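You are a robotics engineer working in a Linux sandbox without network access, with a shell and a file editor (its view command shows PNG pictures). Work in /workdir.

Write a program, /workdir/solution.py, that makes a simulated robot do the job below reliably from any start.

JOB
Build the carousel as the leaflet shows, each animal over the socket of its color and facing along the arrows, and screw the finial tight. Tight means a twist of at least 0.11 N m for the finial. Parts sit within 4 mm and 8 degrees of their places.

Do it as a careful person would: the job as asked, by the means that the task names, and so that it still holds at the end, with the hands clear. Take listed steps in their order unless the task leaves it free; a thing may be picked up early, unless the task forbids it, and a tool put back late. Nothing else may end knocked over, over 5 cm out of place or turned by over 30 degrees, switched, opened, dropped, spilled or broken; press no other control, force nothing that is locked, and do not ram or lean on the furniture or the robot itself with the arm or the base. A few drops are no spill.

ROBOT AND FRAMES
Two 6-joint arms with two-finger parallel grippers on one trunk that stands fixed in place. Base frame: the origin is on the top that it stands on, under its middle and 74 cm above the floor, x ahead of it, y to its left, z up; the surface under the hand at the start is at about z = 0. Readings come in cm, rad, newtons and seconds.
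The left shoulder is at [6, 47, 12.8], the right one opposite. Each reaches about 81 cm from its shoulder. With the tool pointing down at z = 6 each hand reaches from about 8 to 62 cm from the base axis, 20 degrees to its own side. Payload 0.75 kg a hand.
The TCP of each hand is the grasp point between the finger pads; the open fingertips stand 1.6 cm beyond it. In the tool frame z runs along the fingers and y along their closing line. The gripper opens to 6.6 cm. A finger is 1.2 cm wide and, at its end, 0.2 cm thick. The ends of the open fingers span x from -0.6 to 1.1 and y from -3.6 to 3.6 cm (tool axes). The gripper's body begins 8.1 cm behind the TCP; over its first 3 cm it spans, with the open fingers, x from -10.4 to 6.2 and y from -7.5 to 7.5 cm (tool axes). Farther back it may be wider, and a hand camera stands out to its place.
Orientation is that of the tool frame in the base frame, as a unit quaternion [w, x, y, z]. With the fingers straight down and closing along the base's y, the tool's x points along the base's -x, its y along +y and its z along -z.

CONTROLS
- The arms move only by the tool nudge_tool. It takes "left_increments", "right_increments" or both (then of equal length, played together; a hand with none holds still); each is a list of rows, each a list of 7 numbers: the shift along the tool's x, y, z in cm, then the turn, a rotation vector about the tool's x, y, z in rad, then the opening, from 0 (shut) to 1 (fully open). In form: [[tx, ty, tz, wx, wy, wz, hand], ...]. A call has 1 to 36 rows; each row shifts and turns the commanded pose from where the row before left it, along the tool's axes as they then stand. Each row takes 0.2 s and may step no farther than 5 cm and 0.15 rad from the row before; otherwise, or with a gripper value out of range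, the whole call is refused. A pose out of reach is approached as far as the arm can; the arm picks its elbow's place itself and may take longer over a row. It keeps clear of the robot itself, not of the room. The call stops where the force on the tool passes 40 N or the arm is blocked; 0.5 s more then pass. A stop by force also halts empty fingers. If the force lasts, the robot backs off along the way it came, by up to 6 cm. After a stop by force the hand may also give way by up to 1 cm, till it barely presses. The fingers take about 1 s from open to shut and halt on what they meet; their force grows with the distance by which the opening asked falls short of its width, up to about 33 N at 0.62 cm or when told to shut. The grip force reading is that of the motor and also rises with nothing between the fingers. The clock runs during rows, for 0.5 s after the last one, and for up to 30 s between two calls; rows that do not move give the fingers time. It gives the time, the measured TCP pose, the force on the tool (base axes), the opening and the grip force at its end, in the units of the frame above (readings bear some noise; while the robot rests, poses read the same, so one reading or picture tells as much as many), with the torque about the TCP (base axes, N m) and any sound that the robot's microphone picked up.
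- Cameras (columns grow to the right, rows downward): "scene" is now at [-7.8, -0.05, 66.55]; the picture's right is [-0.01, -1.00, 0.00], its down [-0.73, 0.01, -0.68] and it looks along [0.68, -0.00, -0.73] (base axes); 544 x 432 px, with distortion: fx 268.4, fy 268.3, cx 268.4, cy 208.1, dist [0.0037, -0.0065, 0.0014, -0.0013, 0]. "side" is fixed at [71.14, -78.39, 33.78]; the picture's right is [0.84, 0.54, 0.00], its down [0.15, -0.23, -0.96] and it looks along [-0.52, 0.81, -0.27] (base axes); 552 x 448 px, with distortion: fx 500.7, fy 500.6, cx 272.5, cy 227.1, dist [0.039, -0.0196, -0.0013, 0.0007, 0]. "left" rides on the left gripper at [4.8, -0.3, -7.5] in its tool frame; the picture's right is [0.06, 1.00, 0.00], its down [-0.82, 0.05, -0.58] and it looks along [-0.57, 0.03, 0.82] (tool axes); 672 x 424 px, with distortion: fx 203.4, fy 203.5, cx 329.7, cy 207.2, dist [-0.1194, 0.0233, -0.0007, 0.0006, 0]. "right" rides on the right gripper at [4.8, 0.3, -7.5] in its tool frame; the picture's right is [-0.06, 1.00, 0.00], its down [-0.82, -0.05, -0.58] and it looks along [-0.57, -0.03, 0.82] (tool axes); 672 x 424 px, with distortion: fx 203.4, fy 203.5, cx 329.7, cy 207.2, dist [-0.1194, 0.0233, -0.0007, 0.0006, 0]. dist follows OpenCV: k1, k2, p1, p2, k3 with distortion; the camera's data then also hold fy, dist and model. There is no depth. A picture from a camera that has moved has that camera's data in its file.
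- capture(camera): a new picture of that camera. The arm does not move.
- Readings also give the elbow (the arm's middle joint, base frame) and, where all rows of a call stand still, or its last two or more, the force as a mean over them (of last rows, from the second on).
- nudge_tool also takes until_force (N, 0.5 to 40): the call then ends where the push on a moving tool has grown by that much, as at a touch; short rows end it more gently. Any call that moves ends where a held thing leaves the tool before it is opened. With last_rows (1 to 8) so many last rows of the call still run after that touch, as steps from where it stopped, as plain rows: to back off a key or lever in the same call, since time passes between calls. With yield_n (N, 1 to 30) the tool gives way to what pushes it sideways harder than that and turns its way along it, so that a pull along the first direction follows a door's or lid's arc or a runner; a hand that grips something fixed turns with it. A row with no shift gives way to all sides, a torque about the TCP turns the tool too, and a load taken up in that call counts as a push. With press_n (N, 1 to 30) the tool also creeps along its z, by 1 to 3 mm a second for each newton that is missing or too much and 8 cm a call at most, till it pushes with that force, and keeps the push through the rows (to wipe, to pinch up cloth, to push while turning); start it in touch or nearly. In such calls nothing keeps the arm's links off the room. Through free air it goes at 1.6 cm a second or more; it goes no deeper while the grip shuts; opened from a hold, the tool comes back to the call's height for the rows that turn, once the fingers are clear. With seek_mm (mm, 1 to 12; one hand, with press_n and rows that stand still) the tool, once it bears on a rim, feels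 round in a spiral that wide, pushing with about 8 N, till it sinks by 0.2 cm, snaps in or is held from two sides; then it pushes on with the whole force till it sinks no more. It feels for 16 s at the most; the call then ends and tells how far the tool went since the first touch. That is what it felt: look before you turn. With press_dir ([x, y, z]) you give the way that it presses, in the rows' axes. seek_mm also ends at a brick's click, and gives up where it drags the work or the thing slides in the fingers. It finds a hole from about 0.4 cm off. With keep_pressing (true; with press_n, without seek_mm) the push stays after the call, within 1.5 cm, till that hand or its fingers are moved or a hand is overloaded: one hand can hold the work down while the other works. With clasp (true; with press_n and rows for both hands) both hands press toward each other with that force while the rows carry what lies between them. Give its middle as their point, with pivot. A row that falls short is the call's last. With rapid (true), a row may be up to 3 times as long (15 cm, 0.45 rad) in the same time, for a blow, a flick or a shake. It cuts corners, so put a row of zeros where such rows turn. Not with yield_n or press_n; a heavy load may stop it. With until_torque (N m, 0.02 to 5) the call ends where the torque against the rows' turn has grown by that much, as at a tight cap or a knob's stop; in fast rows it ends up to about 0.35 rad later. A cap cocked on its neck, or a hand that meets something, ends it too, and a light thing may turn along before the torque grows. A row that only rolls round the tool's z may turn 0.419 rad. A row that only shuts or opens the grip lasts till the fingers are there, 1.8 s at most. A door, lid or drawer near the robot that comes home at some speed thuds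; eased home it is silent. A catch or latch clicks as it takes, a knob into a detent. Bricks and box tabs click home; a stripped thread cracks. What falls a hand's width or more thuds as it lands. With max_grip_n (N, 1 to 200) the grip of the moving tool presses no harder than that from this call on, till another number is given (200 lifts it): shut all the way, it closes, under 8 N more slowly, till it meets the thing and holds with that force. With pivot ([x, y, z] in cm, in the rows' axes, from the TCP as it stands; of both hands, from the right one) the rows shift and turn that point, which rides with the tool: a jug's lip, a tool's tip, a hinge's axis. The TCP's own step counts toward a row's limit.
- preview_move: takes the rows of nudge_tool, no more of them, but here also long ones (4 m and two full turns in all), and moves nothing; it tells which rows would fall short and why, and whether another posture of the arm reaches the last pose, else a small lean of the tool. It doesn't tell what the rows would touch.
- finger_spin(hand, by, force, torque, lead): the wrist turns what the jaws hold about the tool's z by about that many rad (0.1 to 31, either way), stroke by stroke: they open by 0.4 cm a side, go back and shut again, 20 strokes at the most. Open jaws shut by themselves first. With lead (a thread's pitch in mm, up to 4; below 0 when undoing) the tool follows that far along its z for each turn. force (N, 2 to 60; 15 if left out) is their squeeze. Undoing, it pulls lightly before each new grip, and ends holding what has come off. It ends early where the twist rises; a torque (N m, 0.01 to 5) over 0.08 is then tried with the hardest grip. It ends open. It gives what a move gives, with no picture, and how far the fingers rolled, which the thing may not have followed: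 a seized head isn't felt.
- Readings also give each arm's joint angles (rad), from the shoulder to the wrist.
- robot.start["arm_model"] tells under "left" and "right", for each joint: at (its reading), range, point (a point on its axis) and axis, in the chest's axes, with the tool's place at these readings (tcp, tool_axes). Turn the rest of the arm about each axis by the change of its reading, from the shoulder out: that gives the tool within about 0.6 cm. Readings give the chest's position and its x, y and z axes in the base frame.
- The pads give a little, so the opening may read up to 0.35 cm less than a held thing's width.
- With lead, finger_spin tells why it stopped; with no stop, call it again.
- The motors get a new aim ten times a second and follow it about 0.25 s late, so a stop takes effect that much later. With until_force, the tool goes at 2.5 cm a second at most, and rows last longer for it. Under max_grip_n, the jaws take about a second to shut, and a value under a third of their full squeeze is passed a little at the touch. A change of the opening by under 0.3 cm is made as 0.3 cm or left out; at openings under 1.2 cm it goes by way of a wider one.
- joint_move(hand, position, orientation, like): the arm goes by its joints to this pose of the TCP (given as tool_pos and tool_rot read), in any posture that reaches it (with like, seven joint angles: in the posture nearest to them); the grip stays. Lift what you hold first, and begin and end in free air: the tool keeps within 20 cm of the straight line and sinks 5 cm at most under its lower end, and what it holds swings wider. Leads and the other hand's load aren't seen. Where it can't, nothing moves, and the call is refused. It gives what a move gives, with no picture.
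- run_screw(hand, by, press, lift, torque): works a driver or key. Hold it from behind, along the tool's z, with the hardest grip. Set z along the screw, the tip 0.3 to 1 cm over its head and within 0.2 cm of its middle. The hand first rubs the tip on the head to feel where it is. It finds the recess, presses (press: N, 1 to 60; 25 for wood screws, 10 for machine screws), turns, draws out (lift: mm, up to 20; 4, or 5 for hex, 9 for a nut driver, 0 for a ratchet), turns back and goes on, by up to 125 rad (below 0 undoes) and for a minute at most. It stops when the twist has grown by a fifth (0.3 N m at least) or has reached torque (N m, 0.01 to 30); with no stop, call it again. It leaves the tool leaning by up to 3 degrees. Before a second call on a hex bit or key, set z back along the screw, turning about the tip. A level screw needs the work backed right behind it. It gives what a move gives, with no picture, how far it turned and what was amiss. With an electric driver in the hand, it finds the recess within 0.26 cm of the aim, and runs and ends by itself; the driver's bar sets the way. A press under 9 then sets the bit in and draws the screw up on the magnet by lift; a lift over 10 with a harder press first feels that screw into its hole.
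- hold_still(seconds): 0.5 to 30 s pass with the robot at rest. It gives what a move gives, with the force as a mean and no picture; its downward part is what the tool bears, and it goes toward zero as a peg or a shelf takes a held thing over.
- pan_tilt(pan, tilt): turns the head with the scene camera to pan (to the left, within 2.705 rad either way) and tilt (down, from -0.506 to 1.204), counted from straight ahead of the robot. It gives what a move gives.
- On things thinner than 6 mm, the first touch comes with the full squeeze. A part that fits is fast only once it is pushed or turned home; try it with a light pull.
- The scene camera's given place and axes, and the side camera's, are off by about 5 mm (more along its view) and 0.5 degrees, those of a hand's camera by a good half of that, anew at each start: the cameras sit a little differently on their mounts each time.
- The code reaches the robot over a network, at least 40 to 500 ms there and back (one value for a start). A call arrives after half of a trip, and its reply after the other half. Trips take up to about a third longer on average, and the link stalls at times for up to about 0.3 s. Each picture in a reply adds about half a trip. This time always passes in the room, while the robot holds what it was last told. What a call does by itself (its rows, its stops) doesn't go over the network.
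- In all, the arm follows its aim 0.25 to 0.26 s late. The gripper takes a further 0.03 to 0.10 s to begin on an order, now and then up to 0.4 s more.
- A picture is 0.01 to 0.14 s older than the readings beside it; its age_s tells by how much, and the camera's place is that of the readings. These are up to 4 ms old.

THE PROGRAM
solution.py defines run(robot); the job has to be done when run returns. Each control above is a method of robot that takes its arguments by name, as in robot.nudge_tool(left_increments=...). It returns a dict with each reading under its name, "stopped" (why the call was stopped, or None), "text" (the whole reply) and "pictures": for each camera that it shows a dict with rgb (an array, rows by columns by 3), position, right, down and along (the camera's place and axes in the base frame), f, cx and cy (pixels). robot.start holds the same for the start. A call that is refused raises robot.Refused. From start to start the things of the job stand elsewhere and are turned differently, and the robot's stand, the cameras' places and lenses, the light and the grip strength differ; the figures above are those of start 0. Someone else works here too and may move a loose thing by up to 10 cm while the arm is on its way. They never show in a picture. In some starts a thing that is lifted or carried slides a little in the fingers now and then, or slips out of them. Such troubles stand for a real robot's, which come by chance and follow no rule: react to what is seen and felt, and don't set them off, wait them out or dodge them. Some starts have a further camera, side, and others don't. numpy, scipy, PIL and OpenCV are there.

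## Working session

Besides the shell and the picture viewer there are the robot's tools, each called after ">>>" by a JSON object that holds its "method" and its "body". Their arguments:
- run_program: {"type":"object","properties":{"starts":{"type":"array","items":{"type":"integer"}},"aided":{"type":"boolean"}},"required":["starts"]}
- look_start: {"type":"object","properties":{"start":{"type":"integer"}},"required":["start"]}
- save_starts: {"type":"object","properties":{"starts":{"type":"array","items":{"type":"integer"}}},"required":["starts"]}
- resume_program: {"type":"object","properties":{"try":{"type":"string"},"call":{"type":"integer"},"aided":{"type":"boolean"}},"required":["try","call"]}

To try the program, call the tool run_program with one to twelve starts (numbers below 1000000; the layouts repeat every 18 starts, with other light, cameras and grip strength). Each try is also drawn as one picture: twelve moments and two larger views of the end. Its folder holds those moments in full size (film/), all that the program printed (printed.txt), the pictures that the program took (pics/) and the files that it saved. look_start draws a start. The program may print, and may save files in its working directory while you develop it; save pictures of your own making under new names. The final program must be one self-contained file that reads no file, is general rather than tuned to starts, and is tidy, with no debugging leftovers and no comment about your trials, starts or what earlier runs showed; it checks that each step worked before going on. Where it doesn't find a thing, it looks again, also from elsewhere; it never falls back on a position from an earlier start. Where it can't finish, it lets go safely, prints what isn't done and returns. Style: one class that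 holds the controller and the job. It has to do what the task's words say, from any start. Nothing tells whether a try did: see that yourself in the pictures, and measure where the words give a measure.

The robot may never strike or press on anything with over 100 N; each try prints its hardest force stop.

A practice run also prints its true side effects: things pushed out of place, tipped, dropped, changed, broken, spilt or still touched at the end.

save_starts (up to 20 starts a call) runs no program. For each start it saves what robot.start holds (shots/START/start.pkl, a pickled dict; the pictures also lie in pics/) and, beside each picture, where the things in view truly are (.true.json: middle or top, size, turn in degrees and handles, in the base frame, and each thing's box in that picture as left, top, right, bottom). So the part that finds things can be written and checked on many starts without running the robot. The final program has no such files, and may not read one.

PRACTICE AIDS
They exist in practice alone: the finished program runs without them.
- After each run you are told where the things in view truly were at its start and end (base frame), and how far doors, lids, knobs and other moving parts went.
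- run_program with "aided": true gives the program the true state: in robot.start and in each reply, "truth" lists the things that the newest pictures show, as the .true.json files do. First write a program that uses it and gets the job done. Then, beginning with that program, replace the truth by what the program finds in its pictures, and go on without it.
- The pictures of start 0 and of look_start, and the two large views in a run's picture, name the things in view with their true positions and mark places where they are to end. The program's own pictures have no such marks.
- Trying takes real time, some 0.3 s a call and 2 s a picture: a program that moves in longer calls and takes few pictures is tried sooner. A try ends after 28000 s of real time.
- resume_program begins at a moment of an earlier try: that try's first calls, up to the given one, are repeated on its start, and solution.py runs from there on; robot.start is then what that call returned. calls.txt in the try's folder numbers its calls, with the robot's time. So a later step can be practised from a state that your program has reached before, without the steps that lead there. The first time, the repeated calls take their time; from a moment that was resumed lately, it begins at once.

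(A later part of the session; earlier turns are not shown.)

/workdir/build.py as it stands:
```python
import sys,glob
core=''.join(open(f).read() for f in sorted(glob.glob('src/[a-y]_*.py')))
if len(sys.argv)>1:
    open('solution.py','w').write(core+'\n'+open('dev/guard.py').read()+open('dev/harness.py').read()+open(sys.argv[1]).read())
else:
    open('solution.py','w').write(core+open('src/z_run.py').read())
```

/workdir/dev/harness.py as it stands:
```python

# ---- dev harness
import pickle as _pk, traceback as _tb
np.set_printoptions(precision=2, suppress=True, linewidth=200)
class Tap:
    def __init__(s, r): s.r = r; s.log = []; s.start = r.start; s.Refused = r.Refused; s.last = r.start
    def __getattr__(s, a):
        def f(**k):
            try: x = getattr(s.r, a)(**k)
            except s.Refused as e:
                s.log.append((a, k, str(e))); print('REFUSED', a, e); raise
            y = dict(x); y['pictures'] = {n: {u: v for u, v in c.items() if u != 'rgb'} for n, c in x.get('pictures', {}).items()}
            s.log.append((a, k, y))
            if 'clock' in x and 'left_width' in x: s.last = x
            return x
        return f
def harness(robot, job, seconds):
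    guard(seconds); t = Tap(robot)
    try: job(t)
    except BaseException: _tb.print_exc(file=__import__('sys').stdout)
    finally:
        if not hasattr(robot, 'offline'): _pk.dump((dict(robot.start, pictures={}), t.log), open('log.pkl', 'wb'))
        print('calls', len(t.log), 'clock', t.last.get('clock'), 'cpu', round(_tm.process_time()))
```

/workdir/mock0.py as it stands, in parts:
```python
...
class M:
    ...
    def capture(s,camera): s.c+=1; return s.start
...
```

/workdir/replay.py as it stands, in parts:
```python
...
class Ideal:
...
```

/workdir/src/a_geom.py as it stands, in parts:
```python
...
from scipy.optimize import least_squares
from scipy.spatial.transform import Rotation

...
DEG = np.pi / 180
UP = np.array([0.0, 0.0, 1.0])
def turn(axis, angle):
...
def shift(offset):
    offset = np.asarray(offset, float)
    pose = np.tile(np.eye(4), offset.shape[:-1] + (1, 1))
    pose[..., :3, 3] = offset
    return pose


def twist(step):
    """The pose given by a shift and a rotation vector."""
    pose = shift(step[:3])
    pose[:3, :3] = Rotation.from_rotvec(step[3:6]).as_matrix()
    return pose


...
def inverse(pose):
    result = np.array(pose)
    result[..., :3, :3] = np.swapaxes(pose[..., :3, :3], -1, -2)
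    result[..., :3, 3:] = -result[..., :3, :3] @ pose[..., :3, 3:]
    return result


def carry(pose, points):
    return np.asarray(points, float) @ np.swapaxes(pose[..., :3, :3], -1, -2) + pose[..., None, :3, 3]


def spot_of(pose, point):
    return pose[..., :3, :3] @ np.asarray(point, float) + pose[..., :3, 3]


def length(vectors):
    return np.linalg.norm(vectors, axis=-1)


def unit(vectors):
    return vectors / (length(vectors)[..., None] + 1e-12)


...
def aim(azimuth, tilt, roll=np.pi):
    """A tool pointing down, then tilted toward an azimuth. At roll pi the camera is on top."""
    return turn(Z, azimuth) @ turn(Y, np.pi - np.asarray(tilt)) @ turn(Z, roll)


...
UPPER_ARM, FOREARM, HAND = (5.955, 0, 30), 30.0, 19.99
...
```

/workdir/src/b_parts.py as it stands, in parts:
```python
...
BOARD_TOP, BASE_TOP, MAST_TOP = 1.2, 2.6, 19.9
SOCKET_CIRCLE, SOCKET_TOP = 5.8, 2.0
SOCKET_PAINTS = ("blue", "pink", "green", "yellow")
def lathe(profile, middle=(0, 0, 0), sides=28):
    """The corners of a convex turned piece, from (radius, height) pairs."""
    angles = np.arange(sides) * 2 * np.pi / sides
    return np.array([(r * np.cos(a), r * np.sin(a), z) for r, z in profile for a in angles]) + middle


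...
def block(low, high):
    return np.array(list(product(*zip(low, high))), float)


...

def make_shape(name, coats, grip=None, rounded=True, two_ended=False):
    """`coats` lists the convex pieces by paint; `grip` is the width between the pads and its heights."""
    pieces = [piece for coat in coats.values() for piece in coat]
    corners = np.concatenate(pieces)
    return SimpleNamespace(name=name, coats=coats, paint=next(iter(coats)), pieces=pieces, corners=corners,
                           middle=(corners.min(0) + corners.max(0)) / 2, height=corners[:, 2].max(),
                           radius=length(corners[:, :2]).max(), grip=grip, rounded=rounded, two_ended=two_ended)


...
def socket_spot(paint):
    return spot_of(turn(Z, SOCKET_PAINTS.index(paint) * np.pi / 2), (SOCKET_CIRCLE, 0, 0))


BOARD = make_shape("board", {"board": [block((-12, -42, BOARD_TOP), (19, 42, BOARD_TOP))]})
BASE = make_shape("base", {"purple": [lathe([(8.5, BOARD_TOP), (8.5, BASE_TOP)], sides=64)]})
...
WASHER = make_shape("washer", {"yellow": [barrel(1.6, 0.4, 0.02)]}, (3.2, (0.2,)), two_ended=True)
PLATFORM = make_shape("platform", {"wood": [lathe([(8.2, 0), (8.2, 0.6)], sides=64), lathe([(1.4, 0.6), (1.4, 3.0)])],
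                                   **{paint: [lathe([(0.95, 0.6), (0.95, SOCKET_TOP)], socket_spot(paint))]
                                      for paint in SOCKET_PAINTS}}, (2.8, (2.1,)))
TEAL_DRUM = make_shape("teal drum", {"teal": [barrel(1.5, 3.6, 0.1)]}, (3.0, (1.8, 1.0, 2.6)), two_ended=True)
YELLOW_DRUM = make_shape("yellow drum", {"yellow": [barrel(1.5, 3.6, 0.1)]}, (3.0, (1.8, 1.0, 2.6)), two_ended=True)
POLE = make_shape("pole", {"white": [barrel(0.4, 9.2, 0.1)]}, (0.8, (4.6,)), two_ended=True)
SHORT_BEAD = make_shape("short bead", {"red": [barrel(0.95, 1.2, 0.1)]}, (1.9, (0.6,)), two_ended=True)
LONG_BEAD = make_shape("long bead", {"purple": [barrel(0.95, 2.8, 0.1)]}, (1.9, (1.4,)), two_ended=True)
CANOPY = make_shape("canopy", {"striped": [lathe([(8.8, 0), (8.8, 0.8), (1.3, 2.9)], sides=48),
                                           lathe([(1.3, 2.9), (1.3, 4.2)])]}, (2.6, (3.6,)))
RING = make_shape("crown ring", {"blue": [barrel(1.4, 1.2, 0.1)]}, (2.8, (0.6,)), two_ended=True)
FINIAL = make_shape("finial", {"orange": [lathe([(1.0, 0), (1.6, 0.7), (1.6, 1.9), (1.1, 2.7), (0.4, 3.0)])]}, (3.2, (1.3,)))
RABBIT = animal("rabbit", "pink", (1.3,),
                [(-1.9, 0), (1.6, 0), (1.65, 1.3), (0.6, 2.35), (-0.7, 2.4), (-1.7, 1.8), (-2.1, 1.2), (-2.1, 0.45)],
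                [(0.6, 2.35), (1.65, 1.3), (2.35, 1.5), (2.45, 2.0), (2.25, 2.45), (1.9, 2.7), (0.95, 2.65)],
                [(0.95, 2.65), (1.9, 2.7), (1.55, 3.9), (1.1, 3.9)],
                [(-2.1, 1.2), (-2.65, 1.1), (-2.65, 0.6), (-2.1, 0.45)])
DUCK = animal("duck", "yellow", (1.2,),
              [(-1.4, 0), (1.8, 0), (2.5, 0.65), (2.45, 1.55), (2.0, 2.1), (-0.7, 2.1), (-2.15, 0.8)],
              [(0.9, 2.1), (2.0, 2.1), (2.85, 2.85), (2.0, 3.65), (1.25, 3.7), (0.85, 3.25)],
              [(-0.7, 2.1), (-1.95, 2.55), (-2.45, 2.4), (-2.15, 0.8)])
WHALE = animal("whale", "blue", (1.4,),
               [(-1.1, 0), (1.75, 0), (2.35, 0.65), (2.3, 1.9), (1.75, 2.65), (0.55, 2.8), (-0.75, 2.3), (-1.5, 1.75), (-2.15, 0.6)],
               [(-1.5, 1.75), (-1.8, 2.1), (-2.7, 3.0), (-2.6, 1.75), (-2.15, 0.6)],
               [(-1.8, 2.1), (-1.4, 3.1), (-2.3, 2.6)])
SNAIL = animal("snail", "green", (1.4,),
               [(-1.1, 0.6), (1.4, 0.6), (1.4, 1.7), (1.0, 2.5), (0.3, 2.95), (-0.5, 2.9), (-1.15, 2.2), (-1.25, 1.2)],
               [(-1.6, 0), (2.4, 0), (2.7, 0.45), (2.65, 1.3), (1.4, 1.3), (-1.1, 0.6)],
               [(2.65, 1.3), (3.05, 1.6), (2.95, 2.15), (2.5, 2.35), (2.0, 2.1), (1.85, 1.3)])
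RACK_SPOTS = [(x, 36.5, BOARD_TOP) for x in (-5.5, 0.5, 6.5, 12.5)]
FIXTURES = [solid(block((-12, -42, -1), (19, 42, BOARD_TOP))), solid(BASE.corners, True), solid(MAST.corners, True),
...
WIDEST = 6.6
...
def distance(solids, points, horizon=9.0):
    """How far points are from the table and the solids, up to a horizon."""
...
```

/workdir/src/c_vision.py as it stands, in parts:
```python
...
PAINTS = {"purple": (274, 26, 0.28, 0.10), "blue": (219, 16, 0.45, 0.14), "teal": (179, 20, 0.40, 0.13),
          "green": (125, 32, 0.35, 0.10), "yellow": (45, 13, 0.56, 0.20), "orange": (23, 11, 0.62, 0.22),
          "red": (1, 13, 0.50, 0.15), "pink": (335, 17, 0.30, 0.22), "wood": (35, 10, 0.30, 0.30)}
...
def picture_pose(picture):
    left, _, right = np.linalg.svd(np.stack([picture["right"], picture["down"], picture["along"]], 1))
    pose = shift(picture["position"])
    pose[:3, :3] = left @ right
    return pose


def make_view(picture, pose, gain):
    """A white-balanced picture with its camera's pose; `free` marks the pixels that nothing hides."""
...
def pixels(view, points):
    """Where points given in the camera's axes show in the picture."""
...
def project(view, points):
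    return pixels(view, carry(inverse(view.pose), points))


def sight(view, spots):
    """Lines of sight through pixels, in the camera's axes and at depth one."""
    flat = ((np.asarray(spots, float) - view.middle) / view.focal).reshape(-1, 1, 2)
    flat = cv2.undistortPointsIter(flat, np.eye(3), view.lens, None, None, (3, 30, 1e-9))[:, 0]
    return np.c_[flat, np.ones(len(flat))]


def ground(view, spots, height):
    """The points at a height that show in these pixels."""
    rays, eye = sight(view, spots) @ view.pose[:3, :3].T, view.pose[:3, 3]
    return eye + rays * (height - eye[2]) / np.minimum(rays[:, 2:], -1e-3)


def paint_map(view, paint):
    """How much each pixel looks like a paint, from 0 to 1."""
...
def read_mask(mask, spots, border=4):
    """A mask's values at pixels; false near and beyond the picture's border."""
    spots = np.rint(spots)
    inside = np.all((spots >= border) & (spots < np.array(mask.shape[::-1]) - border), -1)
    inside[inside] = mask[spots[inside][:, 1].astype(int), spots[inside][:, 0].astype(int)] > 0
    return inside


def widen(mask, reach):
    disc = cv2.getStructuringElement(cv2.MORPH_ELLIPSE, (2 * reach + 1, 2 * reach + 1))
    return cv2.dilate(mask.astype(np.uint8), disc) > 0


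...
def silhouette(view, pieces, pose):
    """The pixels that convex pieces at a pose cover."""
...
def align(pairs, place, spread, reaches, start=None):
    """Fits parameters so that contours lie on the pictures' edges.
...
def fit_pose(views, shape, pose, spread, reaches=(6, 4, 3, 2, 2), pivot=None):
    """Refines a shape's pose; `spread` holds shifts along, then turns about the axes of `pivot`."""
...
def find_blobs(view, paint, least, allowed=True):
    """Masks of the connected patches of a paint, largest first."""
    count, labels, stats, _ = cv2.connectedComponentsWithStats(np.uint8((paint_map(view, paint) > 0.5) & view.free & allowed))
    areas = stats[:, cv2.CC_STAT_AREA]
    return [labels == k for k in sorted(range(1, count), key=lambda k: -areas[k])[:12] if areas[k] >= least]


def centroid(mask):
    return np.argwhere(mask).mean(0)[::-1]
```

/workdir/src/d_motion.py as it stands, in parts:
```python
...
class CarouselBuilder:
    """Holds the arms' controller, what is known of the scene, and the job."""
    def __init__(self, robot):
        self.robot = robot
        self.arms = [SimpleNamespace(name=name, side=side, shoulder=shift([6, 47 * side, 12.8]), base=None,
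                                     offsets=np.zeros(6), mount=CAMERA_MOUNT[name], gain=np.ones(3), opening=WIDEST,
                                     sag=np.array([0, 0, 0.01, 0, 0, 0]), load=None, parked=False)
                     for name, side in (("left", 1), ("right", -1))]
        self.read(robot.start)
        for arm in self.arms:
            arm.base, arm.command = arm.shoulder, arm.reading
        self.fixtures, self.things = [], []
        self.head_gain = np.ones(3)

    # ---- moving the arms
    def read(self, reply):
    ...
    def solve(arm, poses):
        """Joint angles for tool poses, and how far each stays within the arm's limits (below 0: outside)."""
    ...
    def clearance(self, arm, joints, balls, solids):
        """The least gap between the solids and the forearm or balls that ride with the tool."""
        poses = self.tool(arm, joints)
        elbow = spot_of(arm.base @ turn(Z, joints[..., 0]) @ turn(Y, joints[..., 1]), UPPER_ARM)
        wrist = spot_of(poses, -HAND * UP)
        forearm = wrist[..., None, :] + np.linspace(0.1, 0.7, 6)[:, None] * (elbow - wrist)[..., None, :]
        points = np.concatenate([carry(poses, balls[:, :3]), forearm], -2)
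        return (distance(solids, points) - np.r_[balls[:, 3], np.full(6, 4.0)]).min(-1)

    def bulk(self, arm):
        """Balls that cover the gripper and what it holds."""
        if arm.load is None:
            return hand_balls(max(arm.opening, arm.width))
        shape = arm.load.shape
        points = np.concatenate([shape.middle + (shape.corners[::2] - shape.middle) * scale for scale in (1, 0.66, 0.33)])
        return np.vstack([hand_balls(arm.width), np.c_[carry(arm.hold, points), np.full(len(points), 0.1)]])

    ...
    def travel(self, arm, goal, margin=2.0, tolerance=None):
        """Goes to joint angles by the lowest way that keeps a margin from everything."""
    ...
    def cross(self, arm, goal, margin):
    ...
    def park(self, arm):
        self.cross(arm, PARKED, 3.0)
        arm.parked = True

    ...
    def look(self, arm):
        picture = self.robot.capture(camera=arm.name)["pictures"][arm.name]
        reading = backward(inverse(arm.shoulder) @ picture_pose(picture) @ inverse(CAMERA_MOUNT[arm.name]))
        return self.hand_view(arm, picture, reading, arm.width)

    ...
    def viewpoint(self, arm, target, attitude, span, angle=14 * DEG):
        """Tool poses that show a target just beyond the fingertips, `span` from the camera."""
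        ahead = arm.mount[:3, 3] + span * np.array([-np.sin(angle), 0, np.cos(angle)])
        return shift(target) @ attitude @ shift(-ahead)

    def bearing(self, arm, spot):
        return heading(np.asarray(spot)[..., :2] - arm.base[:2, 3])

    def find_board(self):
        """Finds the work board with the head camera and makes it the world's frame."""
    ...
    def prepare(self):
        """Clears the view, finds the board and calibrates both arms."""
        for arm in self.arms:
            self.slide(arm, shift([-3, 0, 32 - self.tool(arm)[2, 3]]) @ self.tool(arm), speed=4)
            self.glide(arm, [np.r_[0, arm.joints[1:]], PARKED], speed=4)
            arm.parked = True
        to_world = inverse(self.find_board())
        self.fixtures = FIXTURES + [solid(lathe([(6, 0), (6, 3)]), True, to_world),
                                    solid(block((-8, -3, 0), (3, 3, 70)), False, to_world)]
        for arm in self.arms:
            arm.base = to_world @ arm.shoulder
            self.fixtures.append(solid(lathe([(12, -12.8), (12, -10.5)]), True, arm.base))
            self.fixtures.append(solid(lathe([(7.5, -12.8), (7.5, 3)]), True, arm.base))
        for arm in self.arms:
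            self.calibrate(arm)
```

View /workdir/v/a.png

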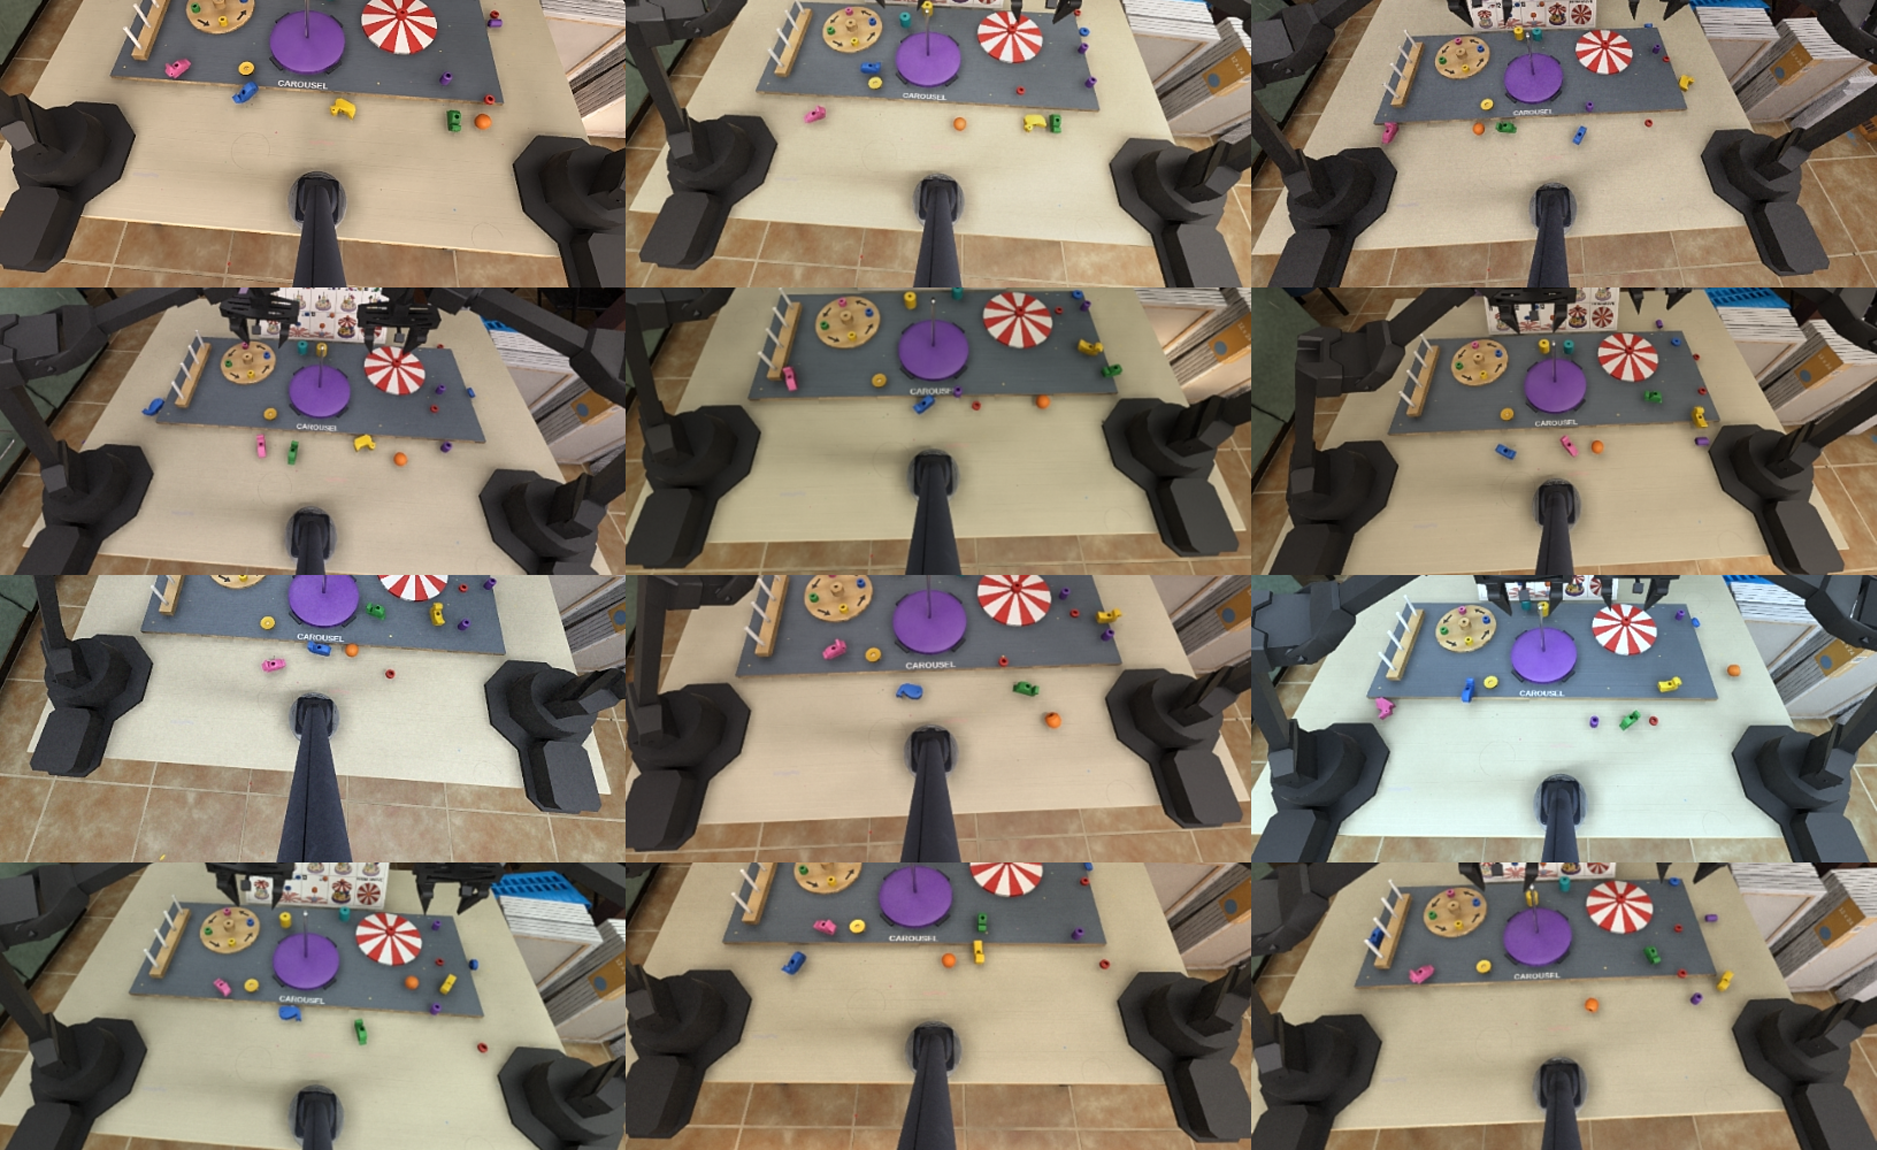

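View /workdir/v/b.png

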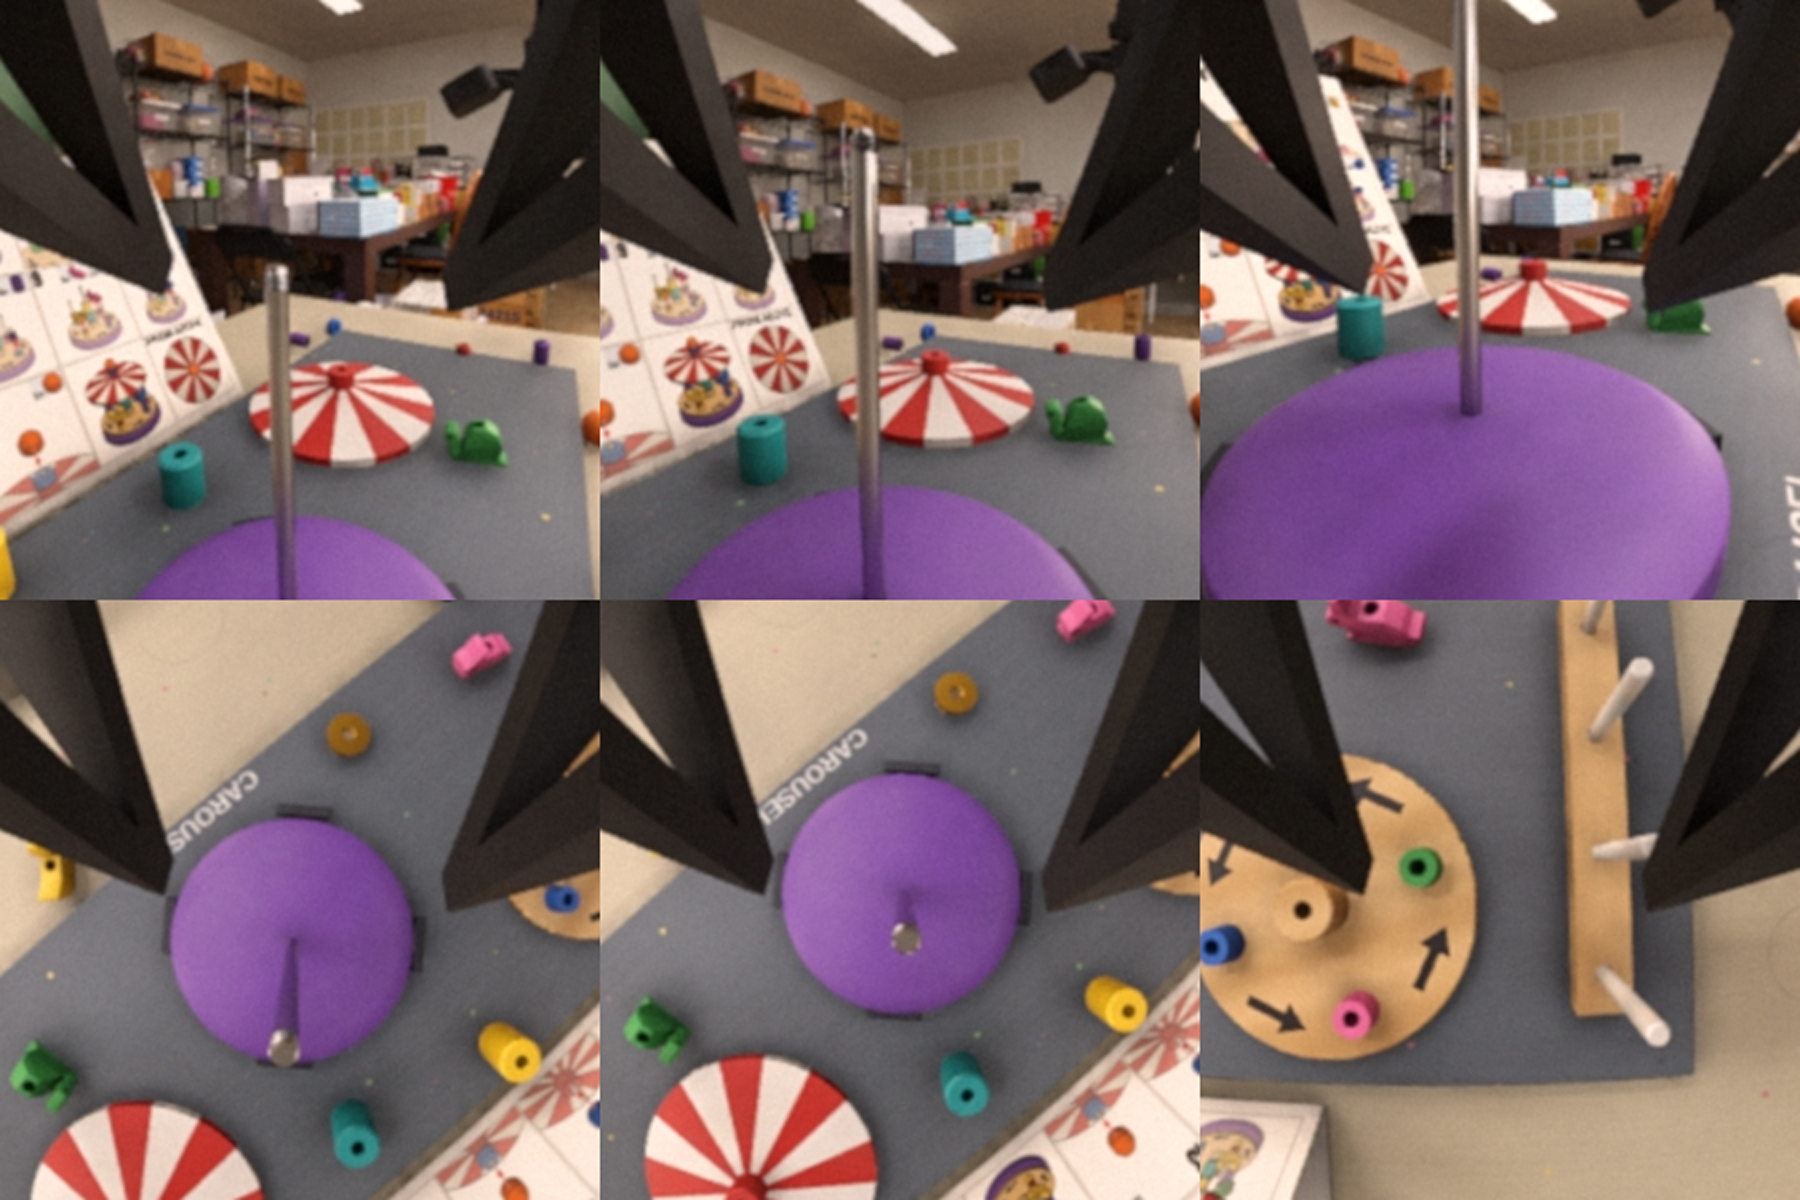

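```bash
cd /workdir && sed -i "s/if not hasattr(robot, 'offline')/if not hasattr(type(robot), 'offline')/" dev/harness.py && cat >> src/c_vision.py <<'E'
def nearest_blob(view, paint, spot, size):
    """The patch of a paint that best passes for a thing of a size near a spot, or None."""
    scale = view.focal[0] / length(spot - view.pose[:3, 3])
    middle = project(view, [spot])[0]
    blobs = [(length(centroid(blob) - middle) / scale + 0.5 * abs(np.log(blob.sum() / (size * scale) ** 2)), k, blob)
             for k, blob in enumerate(find_blobs(view, paint, 0.12 * (size * scale) ** 2))]
    return min(blobs)[2] if blobs and min(blobs)[0] < 3.5 + size / 4 else None


def tangent_planes(view, blob):
    """Planes through the camera that touch a patch all round, as normals and offsets."""
    rim = np.argwhere(widen(blob, 1) & ~blob)[:, ::-1]
    rays = unit(sight(view, rim) @ view.pose[:3, :3].T)
    middle = unit(rays.mean(0))
    across = unit(np.cross(middle, view.pose[:3, 1]))
    ways = carry(turn(Z, np.arange(24) * 15 * DEG), [(1, 0, 0)])[:, 0, :2] @ np.array([across, np.cross(middle, across)])
    reaches = rays @ ways.T / (rays @ middle)[:, None]
    normals = unit(ways - (reaches.max(0) - 0.5 / view.focal[0])[:, None] * middle)
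    normals = normals[read_mask(view.free, rim[reaches.argmax(0)])]
    return normals, normals @ view.pose[:3, 3]


def attitudes(shape):
    """Orientations that cover all the ways in which a part may stand, lie or lean."""
    if shape.radius > 5:
        return np.eye(4)[None]
    rings = [(lean, max(1, round(np.sin(lean * DEG) * 28))) for lean in range(0, 91 if shape.two_ended else 181, 15)]
    axes = np.concatenate([turn(Z, np.arange(count) * 2 * np.pi / count) @ turn(Y, lean * DEG) for lean, count in rings])
    spins = turn(Z, np.arange(1 if shape.rounded else 24) * 15 * DEG)
    return (axes[:, None] @ spins).reshape(-1, 4, 4)


def agreement(views, blobs, shape, pose):
    """How well a shape's silhouettes match the patches, from 0 to 1."""
    shares = []
    for view, blob in zip(views, blobs):
        drawn = silhouette(view, shape.pieces, pose) & view.free
        patch = np.zeros(blob.shape, np.uint8)
        cv2.drawContours(patch, cv2.findContours(np.uint8(blob), cv2.RETR_EXTERNAL, cv2.CHAIN_APPROX_SIMPLE)[0], -1, 1, -1)
        shares.append(np.sum(drawn & (patch > 0)) / np.sum(drawn | (patch > 0)))
    return np.mean(shares)


def coverage(view, shape, pose):
    """The share of a shape's silhouette that is in plain view, and the share of that which bears its paints."""
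    drawn = silhouette(view, shape.pieces, pose)
    visible = drawn & view.free
    painted = np.max([paint_map(view, paint)[visible] for paint in shape.coats], 0)
    return visible.sum() / max(1, drawn.sum()), painted.sum() / max(1, visible.sum())


def turn_to_sockets(views, pose):
    """Turns the platform's pose until its sockets lie on their colors."""
    poses = pose @ turn(Z, np.arange(180) * 2 * DEG)
    votes = np.zeros(len(poses))
    for view, paint in product(views, SOCKET_PAINTS):
        spots = carry(poses, lathe([(0.7, SOCKET_TOP)], socket_spot(paint), 8))
        votes += read_mask(paint_map(view, paint) > 0.5, project(view, spots)).sum(1)
    return poses[votes.argmax()]


def locate(views, shape, spot):
    """A part's pose near a spot, in whatever attitude, and how well it explains the views (0 to 1)."""
    size = np.prod(np.ptp(shape.corners, axis=0)) ** (1 / 3) if shape.radius < 5 else 1.4 * shape.radius
    found = [(view, nearest_blob(view, shape.patch, spot, size)) for view in views]
    views, blobs = [view for view, blob in found if blob is not None], [blob for _, blob in found if blob is not None]
    if len(views) < 2:
        return None, 0.0
    normals, offsets = (np.concatenate(part) for part in zip(*map(tangent_planes, views, blobs)))
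    if len(normals) < 16:
        return None, 0.0
    turned = attitudes(shape)
    goals = offsets - np.array([(corners @ normals.T).max(0) for corners in carry(turned, shape.corners - shape.middle)])
    weights = np.ones(goals.shape)
    for _ in range(4):
        weighted = weights[..., None] * normals
        middles = np.linalg.solve(np.swapaxes(weighted, 1, 2) @ normals + 1e-3 * np.eye(3),
                                  (np.sum(weighted * goals[..., None], 1) + 1e-3 * spot)[..., None])[..., 0]
        weights = 1 / (1 + ((middles @ normals.T - goals) / 0.15) ** 2)
    misfit, best = -np.log(weights).mean(1), (None, 0.0)
    for _ in range(4 if shape.rounded else 10):
        k = misfit.argmin()
        if np.isinf(misfit[k]):
            break
        pose = shift(middles[k]) @ turned[k] @ shift(-shape.middle)
        if shape is PLATFORM:
            pose = turn_to_sockets(views, pose)
        pose, share = fit_pose(views, shape, pose, [0.5] * 3 + [0.3] * 3, (6, 4, 3, 2, 2))
        fit = coverage(views[0], shape, pose)[1] if shape.radius > 5 else agreement(views, blobs, shape, pose)
        best = max(best, (pose, (fit + share) / 2), key=lambda option: option[1])
        likeness = np.einsum("nij,ij->nj", turned[:, :3, :3], turned[k, :3, :3])
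        misfit[(likeness[:, 2] if shape.rounded else likeness.min(1)) > np.cos(25 * DEG)] = np.inf
    return best


def settle(views, shape, pose):
    """Takes a part that nearly stands or lies flat to do so, where the views bear that out."""
    middle, ways = spot_of(pose, shape.middle), pose[:3, :3].T
    ups = [ways[2], -ways[2], *([unit(UP - ways[2] * ways[2, 2])] if shape.rounded else [ways[1], -ways[1]])]
    up = max(ups, key=lambda way: way[2])
    if up[2] < np.cos(9 * DEG):
        return pose
    level = shift(middle) @ twist(np.r_[0, 0, 0, np.cross(up, UP)]) @ shift(-middle) @ pose
    level, share = fit_pose(views, shape, level, [0.3, 0.3, 0.3, 1e-4, 1e-4, 0.2], (3, 2, 2))
    return level if share > 0.85 * fit_pose(views, shape, pose, [1e-4] * 6, (2,))[1] else pose


E
python3 - <<'E'
import re
p='/workdir/src/b_parts.py'; s=open(p).read()
s=s.replace('''def make_shape(name, coats, grip=None, rounded=True, two_ended=False):''','''def make_shape(name, coats, grip=None, rounded=True, two_ended=False, patch=None):''')
s=s.replace("paint=next(iter(coats)), pieces","patch=patch or next(iter(coats)), pieces")
s=s.replace("(2.6, (3.6,)))","(2.6, (3.6,)), patch=\"red\")")
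s=s.replace("RACK_SPOTS =","SMALL_PARTS = (WASHER, TEAL_DRUM, YELLOW_DRUM, SHORT_BEAD, LONG_BEAD, RABBIT, DUCK, SNAIL, WHALE, RING, FINIAL)\nLEAFLET = carry(shift([20.8, 0, 0]) @ turn(Y, -60 * DEG), block((0, -21, -0.5), (30, 22, 0)))\nRACK_SPOTS =")
open(p,'w').write(s)
p='/workdir/src/d_motion.py'; s=open(p).read()
s=s.replace("        self.head_gain = np.ones(3)\n","        self.head_gain, self.to_world = np.ones(3), np.eye(4)\n")
s=s.replace("        to_world = inverse(self.find_board())\n","        self.to_world = to_world = inverse(self.find_board())\n")
s=s.replace('''        """The least gap between the solids and the forearm or balls that ride with the tool."""
''','''        return self.gaps(arm, joints, balls, solids).min(-1)

    def gaps(self, arm, joints, balls, solids):
        """How far the forearm, and balls that ride with the tool, stay from the solids."""
''').replace("return (distance(solids, points) - np.r_[balls[:, 3], np.full(6, 4.0)]).min(-1)","return distance(solids, points) - np.r_[balls[:, 3], np.full(6, 4.0)]")
open(p,'w').write(s)
E
cat > src/e_find.py <<'E'
    # ---- finding the parts

    def note(self, shape, pose, sure):
        thing = SimpleNamespace(shape=shape, pose=pose, sure=sure, seated=False, area=0.0)
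        self.things.append(thing)
        return thing

    def forget(self, thing):
        self.things = [other for other in self.things if other is not thing]

    def head_view(self):
        """A head picture, aligned with the board, with the arms and the leaflet masked."""
        picture = self.robot.capture(camera="scene")["pictures"]["scene"]
        view = make_view(picture, self.to_world @ picture_pose(picture), self.head_gain)
        hidden = np.uint8(silhouette(view, [LEAFLET], np.eye(4)))
        for arm in self.arms:
            balls, tool = self.bulk(arm), self.tool(arm)
            elbow = spot_of(arm.base @ turn(Z, arm.joints[0]) @ turn(Y, arm.joints[1]), UPPER_ARM)
            links = np.r_[np.linspace(arm.base[:3, 3], elbow, 10), np.linspace(elbow, spot_of(tool, -HAND * UP), 10)]
            points = carry(inverse(view.pose), np.r_[carry(tool, balls[:, :3]), links])
            for point, radius in zip(points, np.r_[balls[:, 3], np.full(20, 4.0)] + 0.7):
                if point[2] > 10:
                    cv2.circle(hidden, np.int32(pixels(view, point)).tolist(), int(view.focal[0] * radius / point[2]), 1, -1)
        view.free = hidden == 0
        start = view.pose
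        step, _ = align([(view, BOARD), (view, BASE)], lambda x: [inverse(start @ twist(x))] * 2,
                        [0.5] * 3 + [0.01] * 3, (8, 5, 3, 2))
        view.pose = start @ twist(step)
        return view

    def survey(self):
        """Forgets things that the head camera shows to be gone, and notes the patches that nothing explains."""
        view = self.head_view()
        for thing in self.things:
            if not thing.seated and thing.shape is not POLE:
                visible, painted = coverage(view, thing.shape, thing.pose)
                if visible > 0.6 and (not thing.sure or painted < 0.35):
                    self.forget(thing)
        view.free &= silhouette(view, [carry(self.to_world, block((3, -55, 0), (66, 55, 0)))], np.eye(4))
        self.note_patches(view)

    def note_patches(self, view):
        """Notes a guess for each colored patch that no known thing explains."""
        scale = view.focal[0] / view.pose[2, 3]
        for shapes in ([PLATFORM], [CANOPY], *([s for s in SMALL_PARTS if s.patch == paint] for paint in PAINTS)):
            shapes = [shape for shape in shapes if self.wanted(shape)]
            if not shapes:
                continue
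            paint, large = shapes[0].patch, shapes[0].radius > 5
            known = silhouette(view, BASE.pieces * (paint == "purple") + [
                carry(thing.pose, piece) for thing in self.things for coat, pieces in thing.shape.coats.items()
                for piece in pieces if paint in (coat, thing.shape.patch) or thing.shape.radius > 5 and not thing.sure], np.eye(4))
            for blob in find_blobs(view, paint, (25 if large else 0.5) * scale ** 2, ~widen(known, int(0.7 * scale))):
                rim = ground(view, np.argwhere(blob)[:, ::-1], 2.0)
                area = blob.sum() * (length(rim.mean(0) - view.pose[:3, 3]) / view.focal[0]) ** 2
                narrow, wide = sorted(cv2.minAreaRect(np.float32(rim[:, :2]))[1])
                if narrow > 11 and wide < 26 if large else 1 < area < 45:
                    shape = min(shapes, key=lambda s: abs(np.log(area / s.area)))
                    spot = (rim.min(0) + rim.max(0)) / 2
                    self.note(shape, shift([*spot[:2], self.floor(spot)]), False).area = area

    def wanted(self, shape):
        """Whether a part of this shape is not yet accounted for."""
        return sum(thing.shape is shape and thing.sure for thing in self.things) < shape.count

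    @staticmethod
    def floor(spot):
        return BOARD_TOP * bool(np.all(np.abs(spot[:2] - BOARD.middle[:2]) < np.ptp(BOARD.corners[:, :2], axis=0) / 2))

    def mask(self, view, thing):
        """Masks what stands in front of a thing, and other things of its color."""
        eye, spot = view.pose[:3, 3], spot_of(thing.pose, thing.shape.middle)
        pieces = BASE.pieces * (thing.shape.patch == "purple")
        for other in self.things:
            if other is not thing and other.sure:
                pieces += [carry(other.pose, piece) for paint, coat in other.shape.coats.items() for piece in coat
                           if thing.shape.patch in (paint, other.shape.patch)
                           or length(spot_of(other.pose, piece.mean(0)) - eye) < length(spot - eye) - 1.5]
        view.free &= ~widen(silhouette(view, pieces, np.eye(4)), 4)
        return view

    def vantage(self, arm, thing, taken):
        """Joint angles for a clear, slanting look at a thing from a side not yet taken, and their cost."""
        spot, solids = spot_of(thing.pose, thing.shape.middle), self.solids([thing])
        azimuths, tilts, rolls, spans = np.array(list(product(range(-90, 91, 15), (0, 15, 30, 45), (0, 90, 180, -90), (0, 5)))).T
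        poses = self.viewpoint(arm, spot, aim(self.bearing(arm, spot) + azimuths * DEG, tilts * DEG, rolls * DEG),
                               (14 + 1.2 * max(thing.shape.radius, thing.shape.height / 2) + spans)[:, None])
        joints, room = self.solve(arm, poses)
        ways = unit((poses @ arm.mount)[:, :3, 3] - spot)
        costs = np.abs(joints - arm.joints) @ [1, 1, 1, 0.3, 0.3, 0.25] + 3 * np.abs(np.arccos(ways[:, 2]) - 33 * DEG) + spans / 8
        for way in taken:
            costs += 8 * np.maximum(0, 45 * DEG - np.arccos(np.clip(ways @ way, -1, 1)))
        costs[room < 0.05] = np.inf
        order = np.argsort(costs)[:min(120, np.isfinite(costs).sum())]
        if not len(order):
            return np.inf, None, None
        lines = spot + ways[order, None] * np.arange(2.0, 14)[:, None]
        costs = costs[order] + 2.5 * np.maximum(0, 1.2 - distance(solids, lines).min(1))
        costs[self.clearance(arm, joints[order], self.bulk(arm), self.solids()) < 1.8] = np.inf
        return costs.min(), joints[order[costs.argmin()]], ways[order[costs.argmin()]]

    def examine(self, thing):
        """Looks at a thing closely to tell what it is and how it lies; forgets it if it is not there."""
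        spot = spot_of(thing.pose, thing.shape.middle)
        arm = min(self.arms, key=lambda a: length(spot[:2] - a.base[:2, 3]) + 6 * a.parked)
        shapes = [thing.shape]
        if not thing.sure and thing.shape.radius < 5:
            shapes += [s for s in SMALL_PARTS if s.patch == thing.shape.patch and s is not thing.shape and self.wanted(s)]
        views, taken, score = [], [], 0.0
        arm.opening = WIDEST
        for _ in range(4):
            cost, joints, way = self.vantage(arm, thing, taken)
            if np.isinf(cost):
                break
            self.travel(arm, joints)
            views.append(self.mask(self.look(arm), thing))
            taken.append(way)
            if len(views) > 1:
                shape, (pose, score) = max(((s, locate(views, s, spot)) for s in shapes), key=lambda option: option[1][1])
                if score > 0.75 or pose is None and len(views) > 2:
                    break
        if score < 0.55:
            self.forget(thing)
            return False
        thing.shape, thing.pose, thing.sure = shape, settle(views, shape, pose), True
        return True

E
python3 - <<'E'
p='/workdir/src/b_parts.py'; s=open(p).read()
s=s.replace("two_ended=False, patch=None):","two_ended=False, patch=None, count=1):")
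s=s.replace("    corners = np.concatenate(pieces)\n    return SimpleNamespace(name=name, ","    corners = np.concatenate(pieces)\n    return SimpleNamespace(name=name, count=count, area=ConvexHull(corners).area / 4 if grip else 0,\n                           ")
s=s.replace("(0.8, (4.6,)), two_ended=True","(0.8, (4.6,)), two_ended=True, count=4").replace("(1.9, (0.6,)), two_ended=True","(1.9, (0.6,)), two_ended=True, count=2").replace("(1.9, (1.4,)), two_ended=True","(1.9, (1.4,)), two_ended=True, count=2")
open(p,'w').write(s)
p='/workdir/src/a_geom.py'; s=open(p).read()
s=s.replace("from scipy.spatial.transform","from scipy.spatial import ConvexHull\nfrom scipy.spatial.transform")
open(p,'w').write(s)
E
cat > dev/e2.py <<'E'
def job(r):
    b = CarouselBuilder(r)
    b.prepare(); b.park(b.arms[1]); b.survey()
    for t in b.things: print(t.shape.name, (inverse(b.to_world) @ t.pose)[:3, 3], round(t.area, 1))
    todo = list(b.things); todo.sort(key=lambda t: t.pose[1, 3])
    for t in todo:
        spot = spot_of(t.pose, t.shape.middle)
        arm = min(b.arms, key=lambda a: length(spot[:2] - a.base[:2, 3]))
        taken = []
        for i in range(2 if t.shape.rounded and t.shape is not FINIAL and t.shape.radius < 5 else 4):
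            cost, joints, way = b.vantage(arm, t, taken)
            if np.isinf(cost): print('no view', t.shape.name); break
            b.travel(arm, joints); v = b.look(arm); taken.append(way)
            if hasattr(b, 'seen'): b.seen.append((t, v))
    b.park(arm)
    return b
def run(robot): harness(robot, job, 900)
E
python3 build.py dev/e2.py; cat > t9.py <<'E'
from solution import *
from replay import *
import time
for k in (0,6,13,2,17):
    r=Ideal(k); CarouselBuilder.calibrate=lambda s,a:None
    t=time.time(); b=job(r); print(k,r.rows,time.time()-t)
E
timeout 500 python3 t9.py 2>&1 | grep -v Warn | tr '\n' ';'
```

```text
long bead [21.89 -6.8   0.  ] 4.7;long bead [ 55.57 -18.57   0.  ] 3.9;whale [30.5  30.74  1.2 ] 20.8;crown ring [ 54.75 -29.81   1.2 ] 3.4;crown ring [46.7  21.68  1.2 ] 2.0;crown ring [ 63.33 -52.21   0.  ] 1.5;teal drum [53.02  2.47  1.2 ] 10.0;snail [ 22.27 -37.08   0.  ] 14.3;snail [42.67 32.69  1.2 ] 2.9;yellow drum [ 34.54 -35.25   1.2 ] 9.2;washer [50.94 -2.14  1.2 ] 5.7;washer [39.06 24.83  1.2 ] 2.7;finial [ 24.94 -12.25   1.2 ] 1.5;short bead [ 46.27 -18.77   1.2 ] 23.4;short bead [ 37.17 -13.56   1.2 ] 10.8;short bead [ 36.81 -18.86   1.2 ] 10.6;short bead [ 39.55 -21.87   1.2 ] 7.7;short bead [ 39.99 -10.88   1.2 ] 5.9;short bead [ 45.36 -11.25   1.2 ] 4.8;short bead [ 25.4  -23.41   1.2 ] 2.6;short bead [ 48.03 -35.59   1.2 ] 2.0;rabbit [25.64 40.37  1.2 ] 11.7;rabbit [50.16 29.24  1.2 ] 2.7;0 805 2.5406076908111572;platform [42.53 21.73  1.2 ] 121.8;long bead [ 36.11 -34.34   1.2 ] 7.2;long bead [ 19.42 -31.36   0.  ] 5.7;whale [25.81 43.6   0.  ] 18.7;crown ring [ 35.49 -42.35   0.  ] 4.0;teal drum [49.16  5.76  1.2 ] 14.1;snail [15.85  5.46  0.  ] 8.3;duck [ 19.32 -11.52   0.  ] 14.9;washer [25.55 12.38  1.2 ] 5.0;washer [48.94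  0.48  1.2 ] 2.0;finial [ 15.7  -19.76   0.  ] 7.7;short bead [ 47.13 -23.75   1.2 ] 17.2;short bead [ 38.26 -18.87   1.2 ] 11.3;short bead [ 37.47 -23.89   1.2 ] 10.0;short bead [ 41.52 -16.5    1.2 ] 8.2;short bead [ 39.5  -27.78   1.2 ] 7.0;short bead [ 44.54 -28.61   1.2 ] 5.7;short bead [ 47.14 -17.26   1.2 ] 5.4;short bead [ 29.71 -30.97   1.2 ] 2.5;rabbit [16.97 13.24  0.  ] 10.6;6 700 2.1600353717803955;platform [38.41 21.38  1.2 ] 136.8;long bead [ 24.4  -40.75   1.2 ] 6.8;long bead [ 36.   -33.75   1.2 ] 7.0;whale [12.55  4.13  0.  ] 11.7;crown ring [ 46.51 -39.75   1.2 ] 8.1;teal drum [45.15 -9.16  1.2 ] 14.8;snail [ 12.12 -20.04   0.  ] 10.1;duck [ 29.27 -42.51   0.  ] 15.0;yellow drum [46.31  7.82  1.2 ] 8.5;washer [21.05 12.06  1.2 ] 5.4;finial [  5.4  -24.17   0.  ] 7.4;short bead [ 40.81 -22.55   1.2 ] 20.8;short bead [ 31.88 -18.36   1.2 ] 12.0;short bead [ 31.25 -23.35   1.2 ] 11.0;short bead [ 35.1 -16.    1.2] 9.7;short bead [ 33.71 -26.68   1.2 ] 8.1;short bead [ 40.33 -16.72   1.2 ] 7.5;short bead [ 38.44 -27.27   1.2 ] 7.2;short bead [ 18.29 -16.16   1.2 ] 2.7;short bead [ 30.08 -34.66   1.2 ] 2.5;rabbit [22.82 20.6   1.2 ] 13.6;13 801 2.4708728790283203;platform [45.33 25.86  1.2 ] 67.9;long bead [ 29.88 -36.49   1.2 ] 6.4;long bead [ 40.46 -36.88   1.2 ] 6.3;whale [31.1  19.11  1.2 ] 15.6;crown ring [ 46.52 -38.45   0.  ] 5.7;crown ring [ 62.58 -52.79   0.  ] 2.9;teal drum [48.01 11.93  1.2 ] 14.3;snail [ 18.48 -25.81   0.  ] 10.1;washer [52.45  5.45  1.2 ] 1.9;washer [ 17.98 -21.88   0.  ] 1.3;finial [17.11 -3.52  0.  ] 2.5;short bead [ 48.63 -18.93   1.2 ] 18.0;short bead [ 39.42 -14.15   1.2 ] 10.8;short bead [ 38.7  -19.26   1.2 ] 9.6;short bead [ 42.96 -11.8    1.2 ] 6.9;short bead [ 40.98 -22.8    1.2 ] 6.6;short bead [ 45.79 -23.48   1.2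 ] 5.8;short bead [ 48.26 -12.8    1.2 ] 5.2;short bead [ 26.57 -18.62   1.2 ] 2.1;short bead [ 53.75 -38.15   0.  ] 2.0;rabbit [17.69 29.58  0.  ] 12.0;2 708 1.9854705333709717;platform [43.38 26.4   1.2 ] 129.8;long bead [ 16.65 -30.68   0.  ] 4.9;long bead [ 38.72 -41.     0.  ] 5.5;whale [35.72 44.97  1.2 ] 12.8;crown ring [ 51.87 -34.51   1.2 ] 7.7;teal drum [51.71 -3.06  1.2 ] 12.8;snail [ 28.04 -23.11   1.2 ] 13.1;yellow drum [ 20.7  -38.27   0.  ] 11.3;washer [26.15 16.93  1.2 ] 4.2;washer [46.87  6.83  1.2 ] 3.4;finial [15.99 -7.49  0.  ] 5.8;short bead [ 48.41 -19.06   1.2 ] 17.6;short bead [ 39.36 -14.27   1.2 ] 10.3;short bead [ 38.68 -19.21   1.2 ] 10.0;short bead [ 42.72 -11.72   1.2 ] 7.3;short bead [ 40.78 -22.89   1.2 ] 6.9;short bead [ 45.85 -23.61   1.2 ] 5.7;short bead [ 48.23 -12.6    1.2 ] 5.4;short bead [ 22.74 -29.02   0.  ] 2.9;short bead [ 35.55 -31.47   1.2 ] 2.2;rabbit [24.75 31.24  1.2 ] 17.4;17 716 2.1020584106445312;
```

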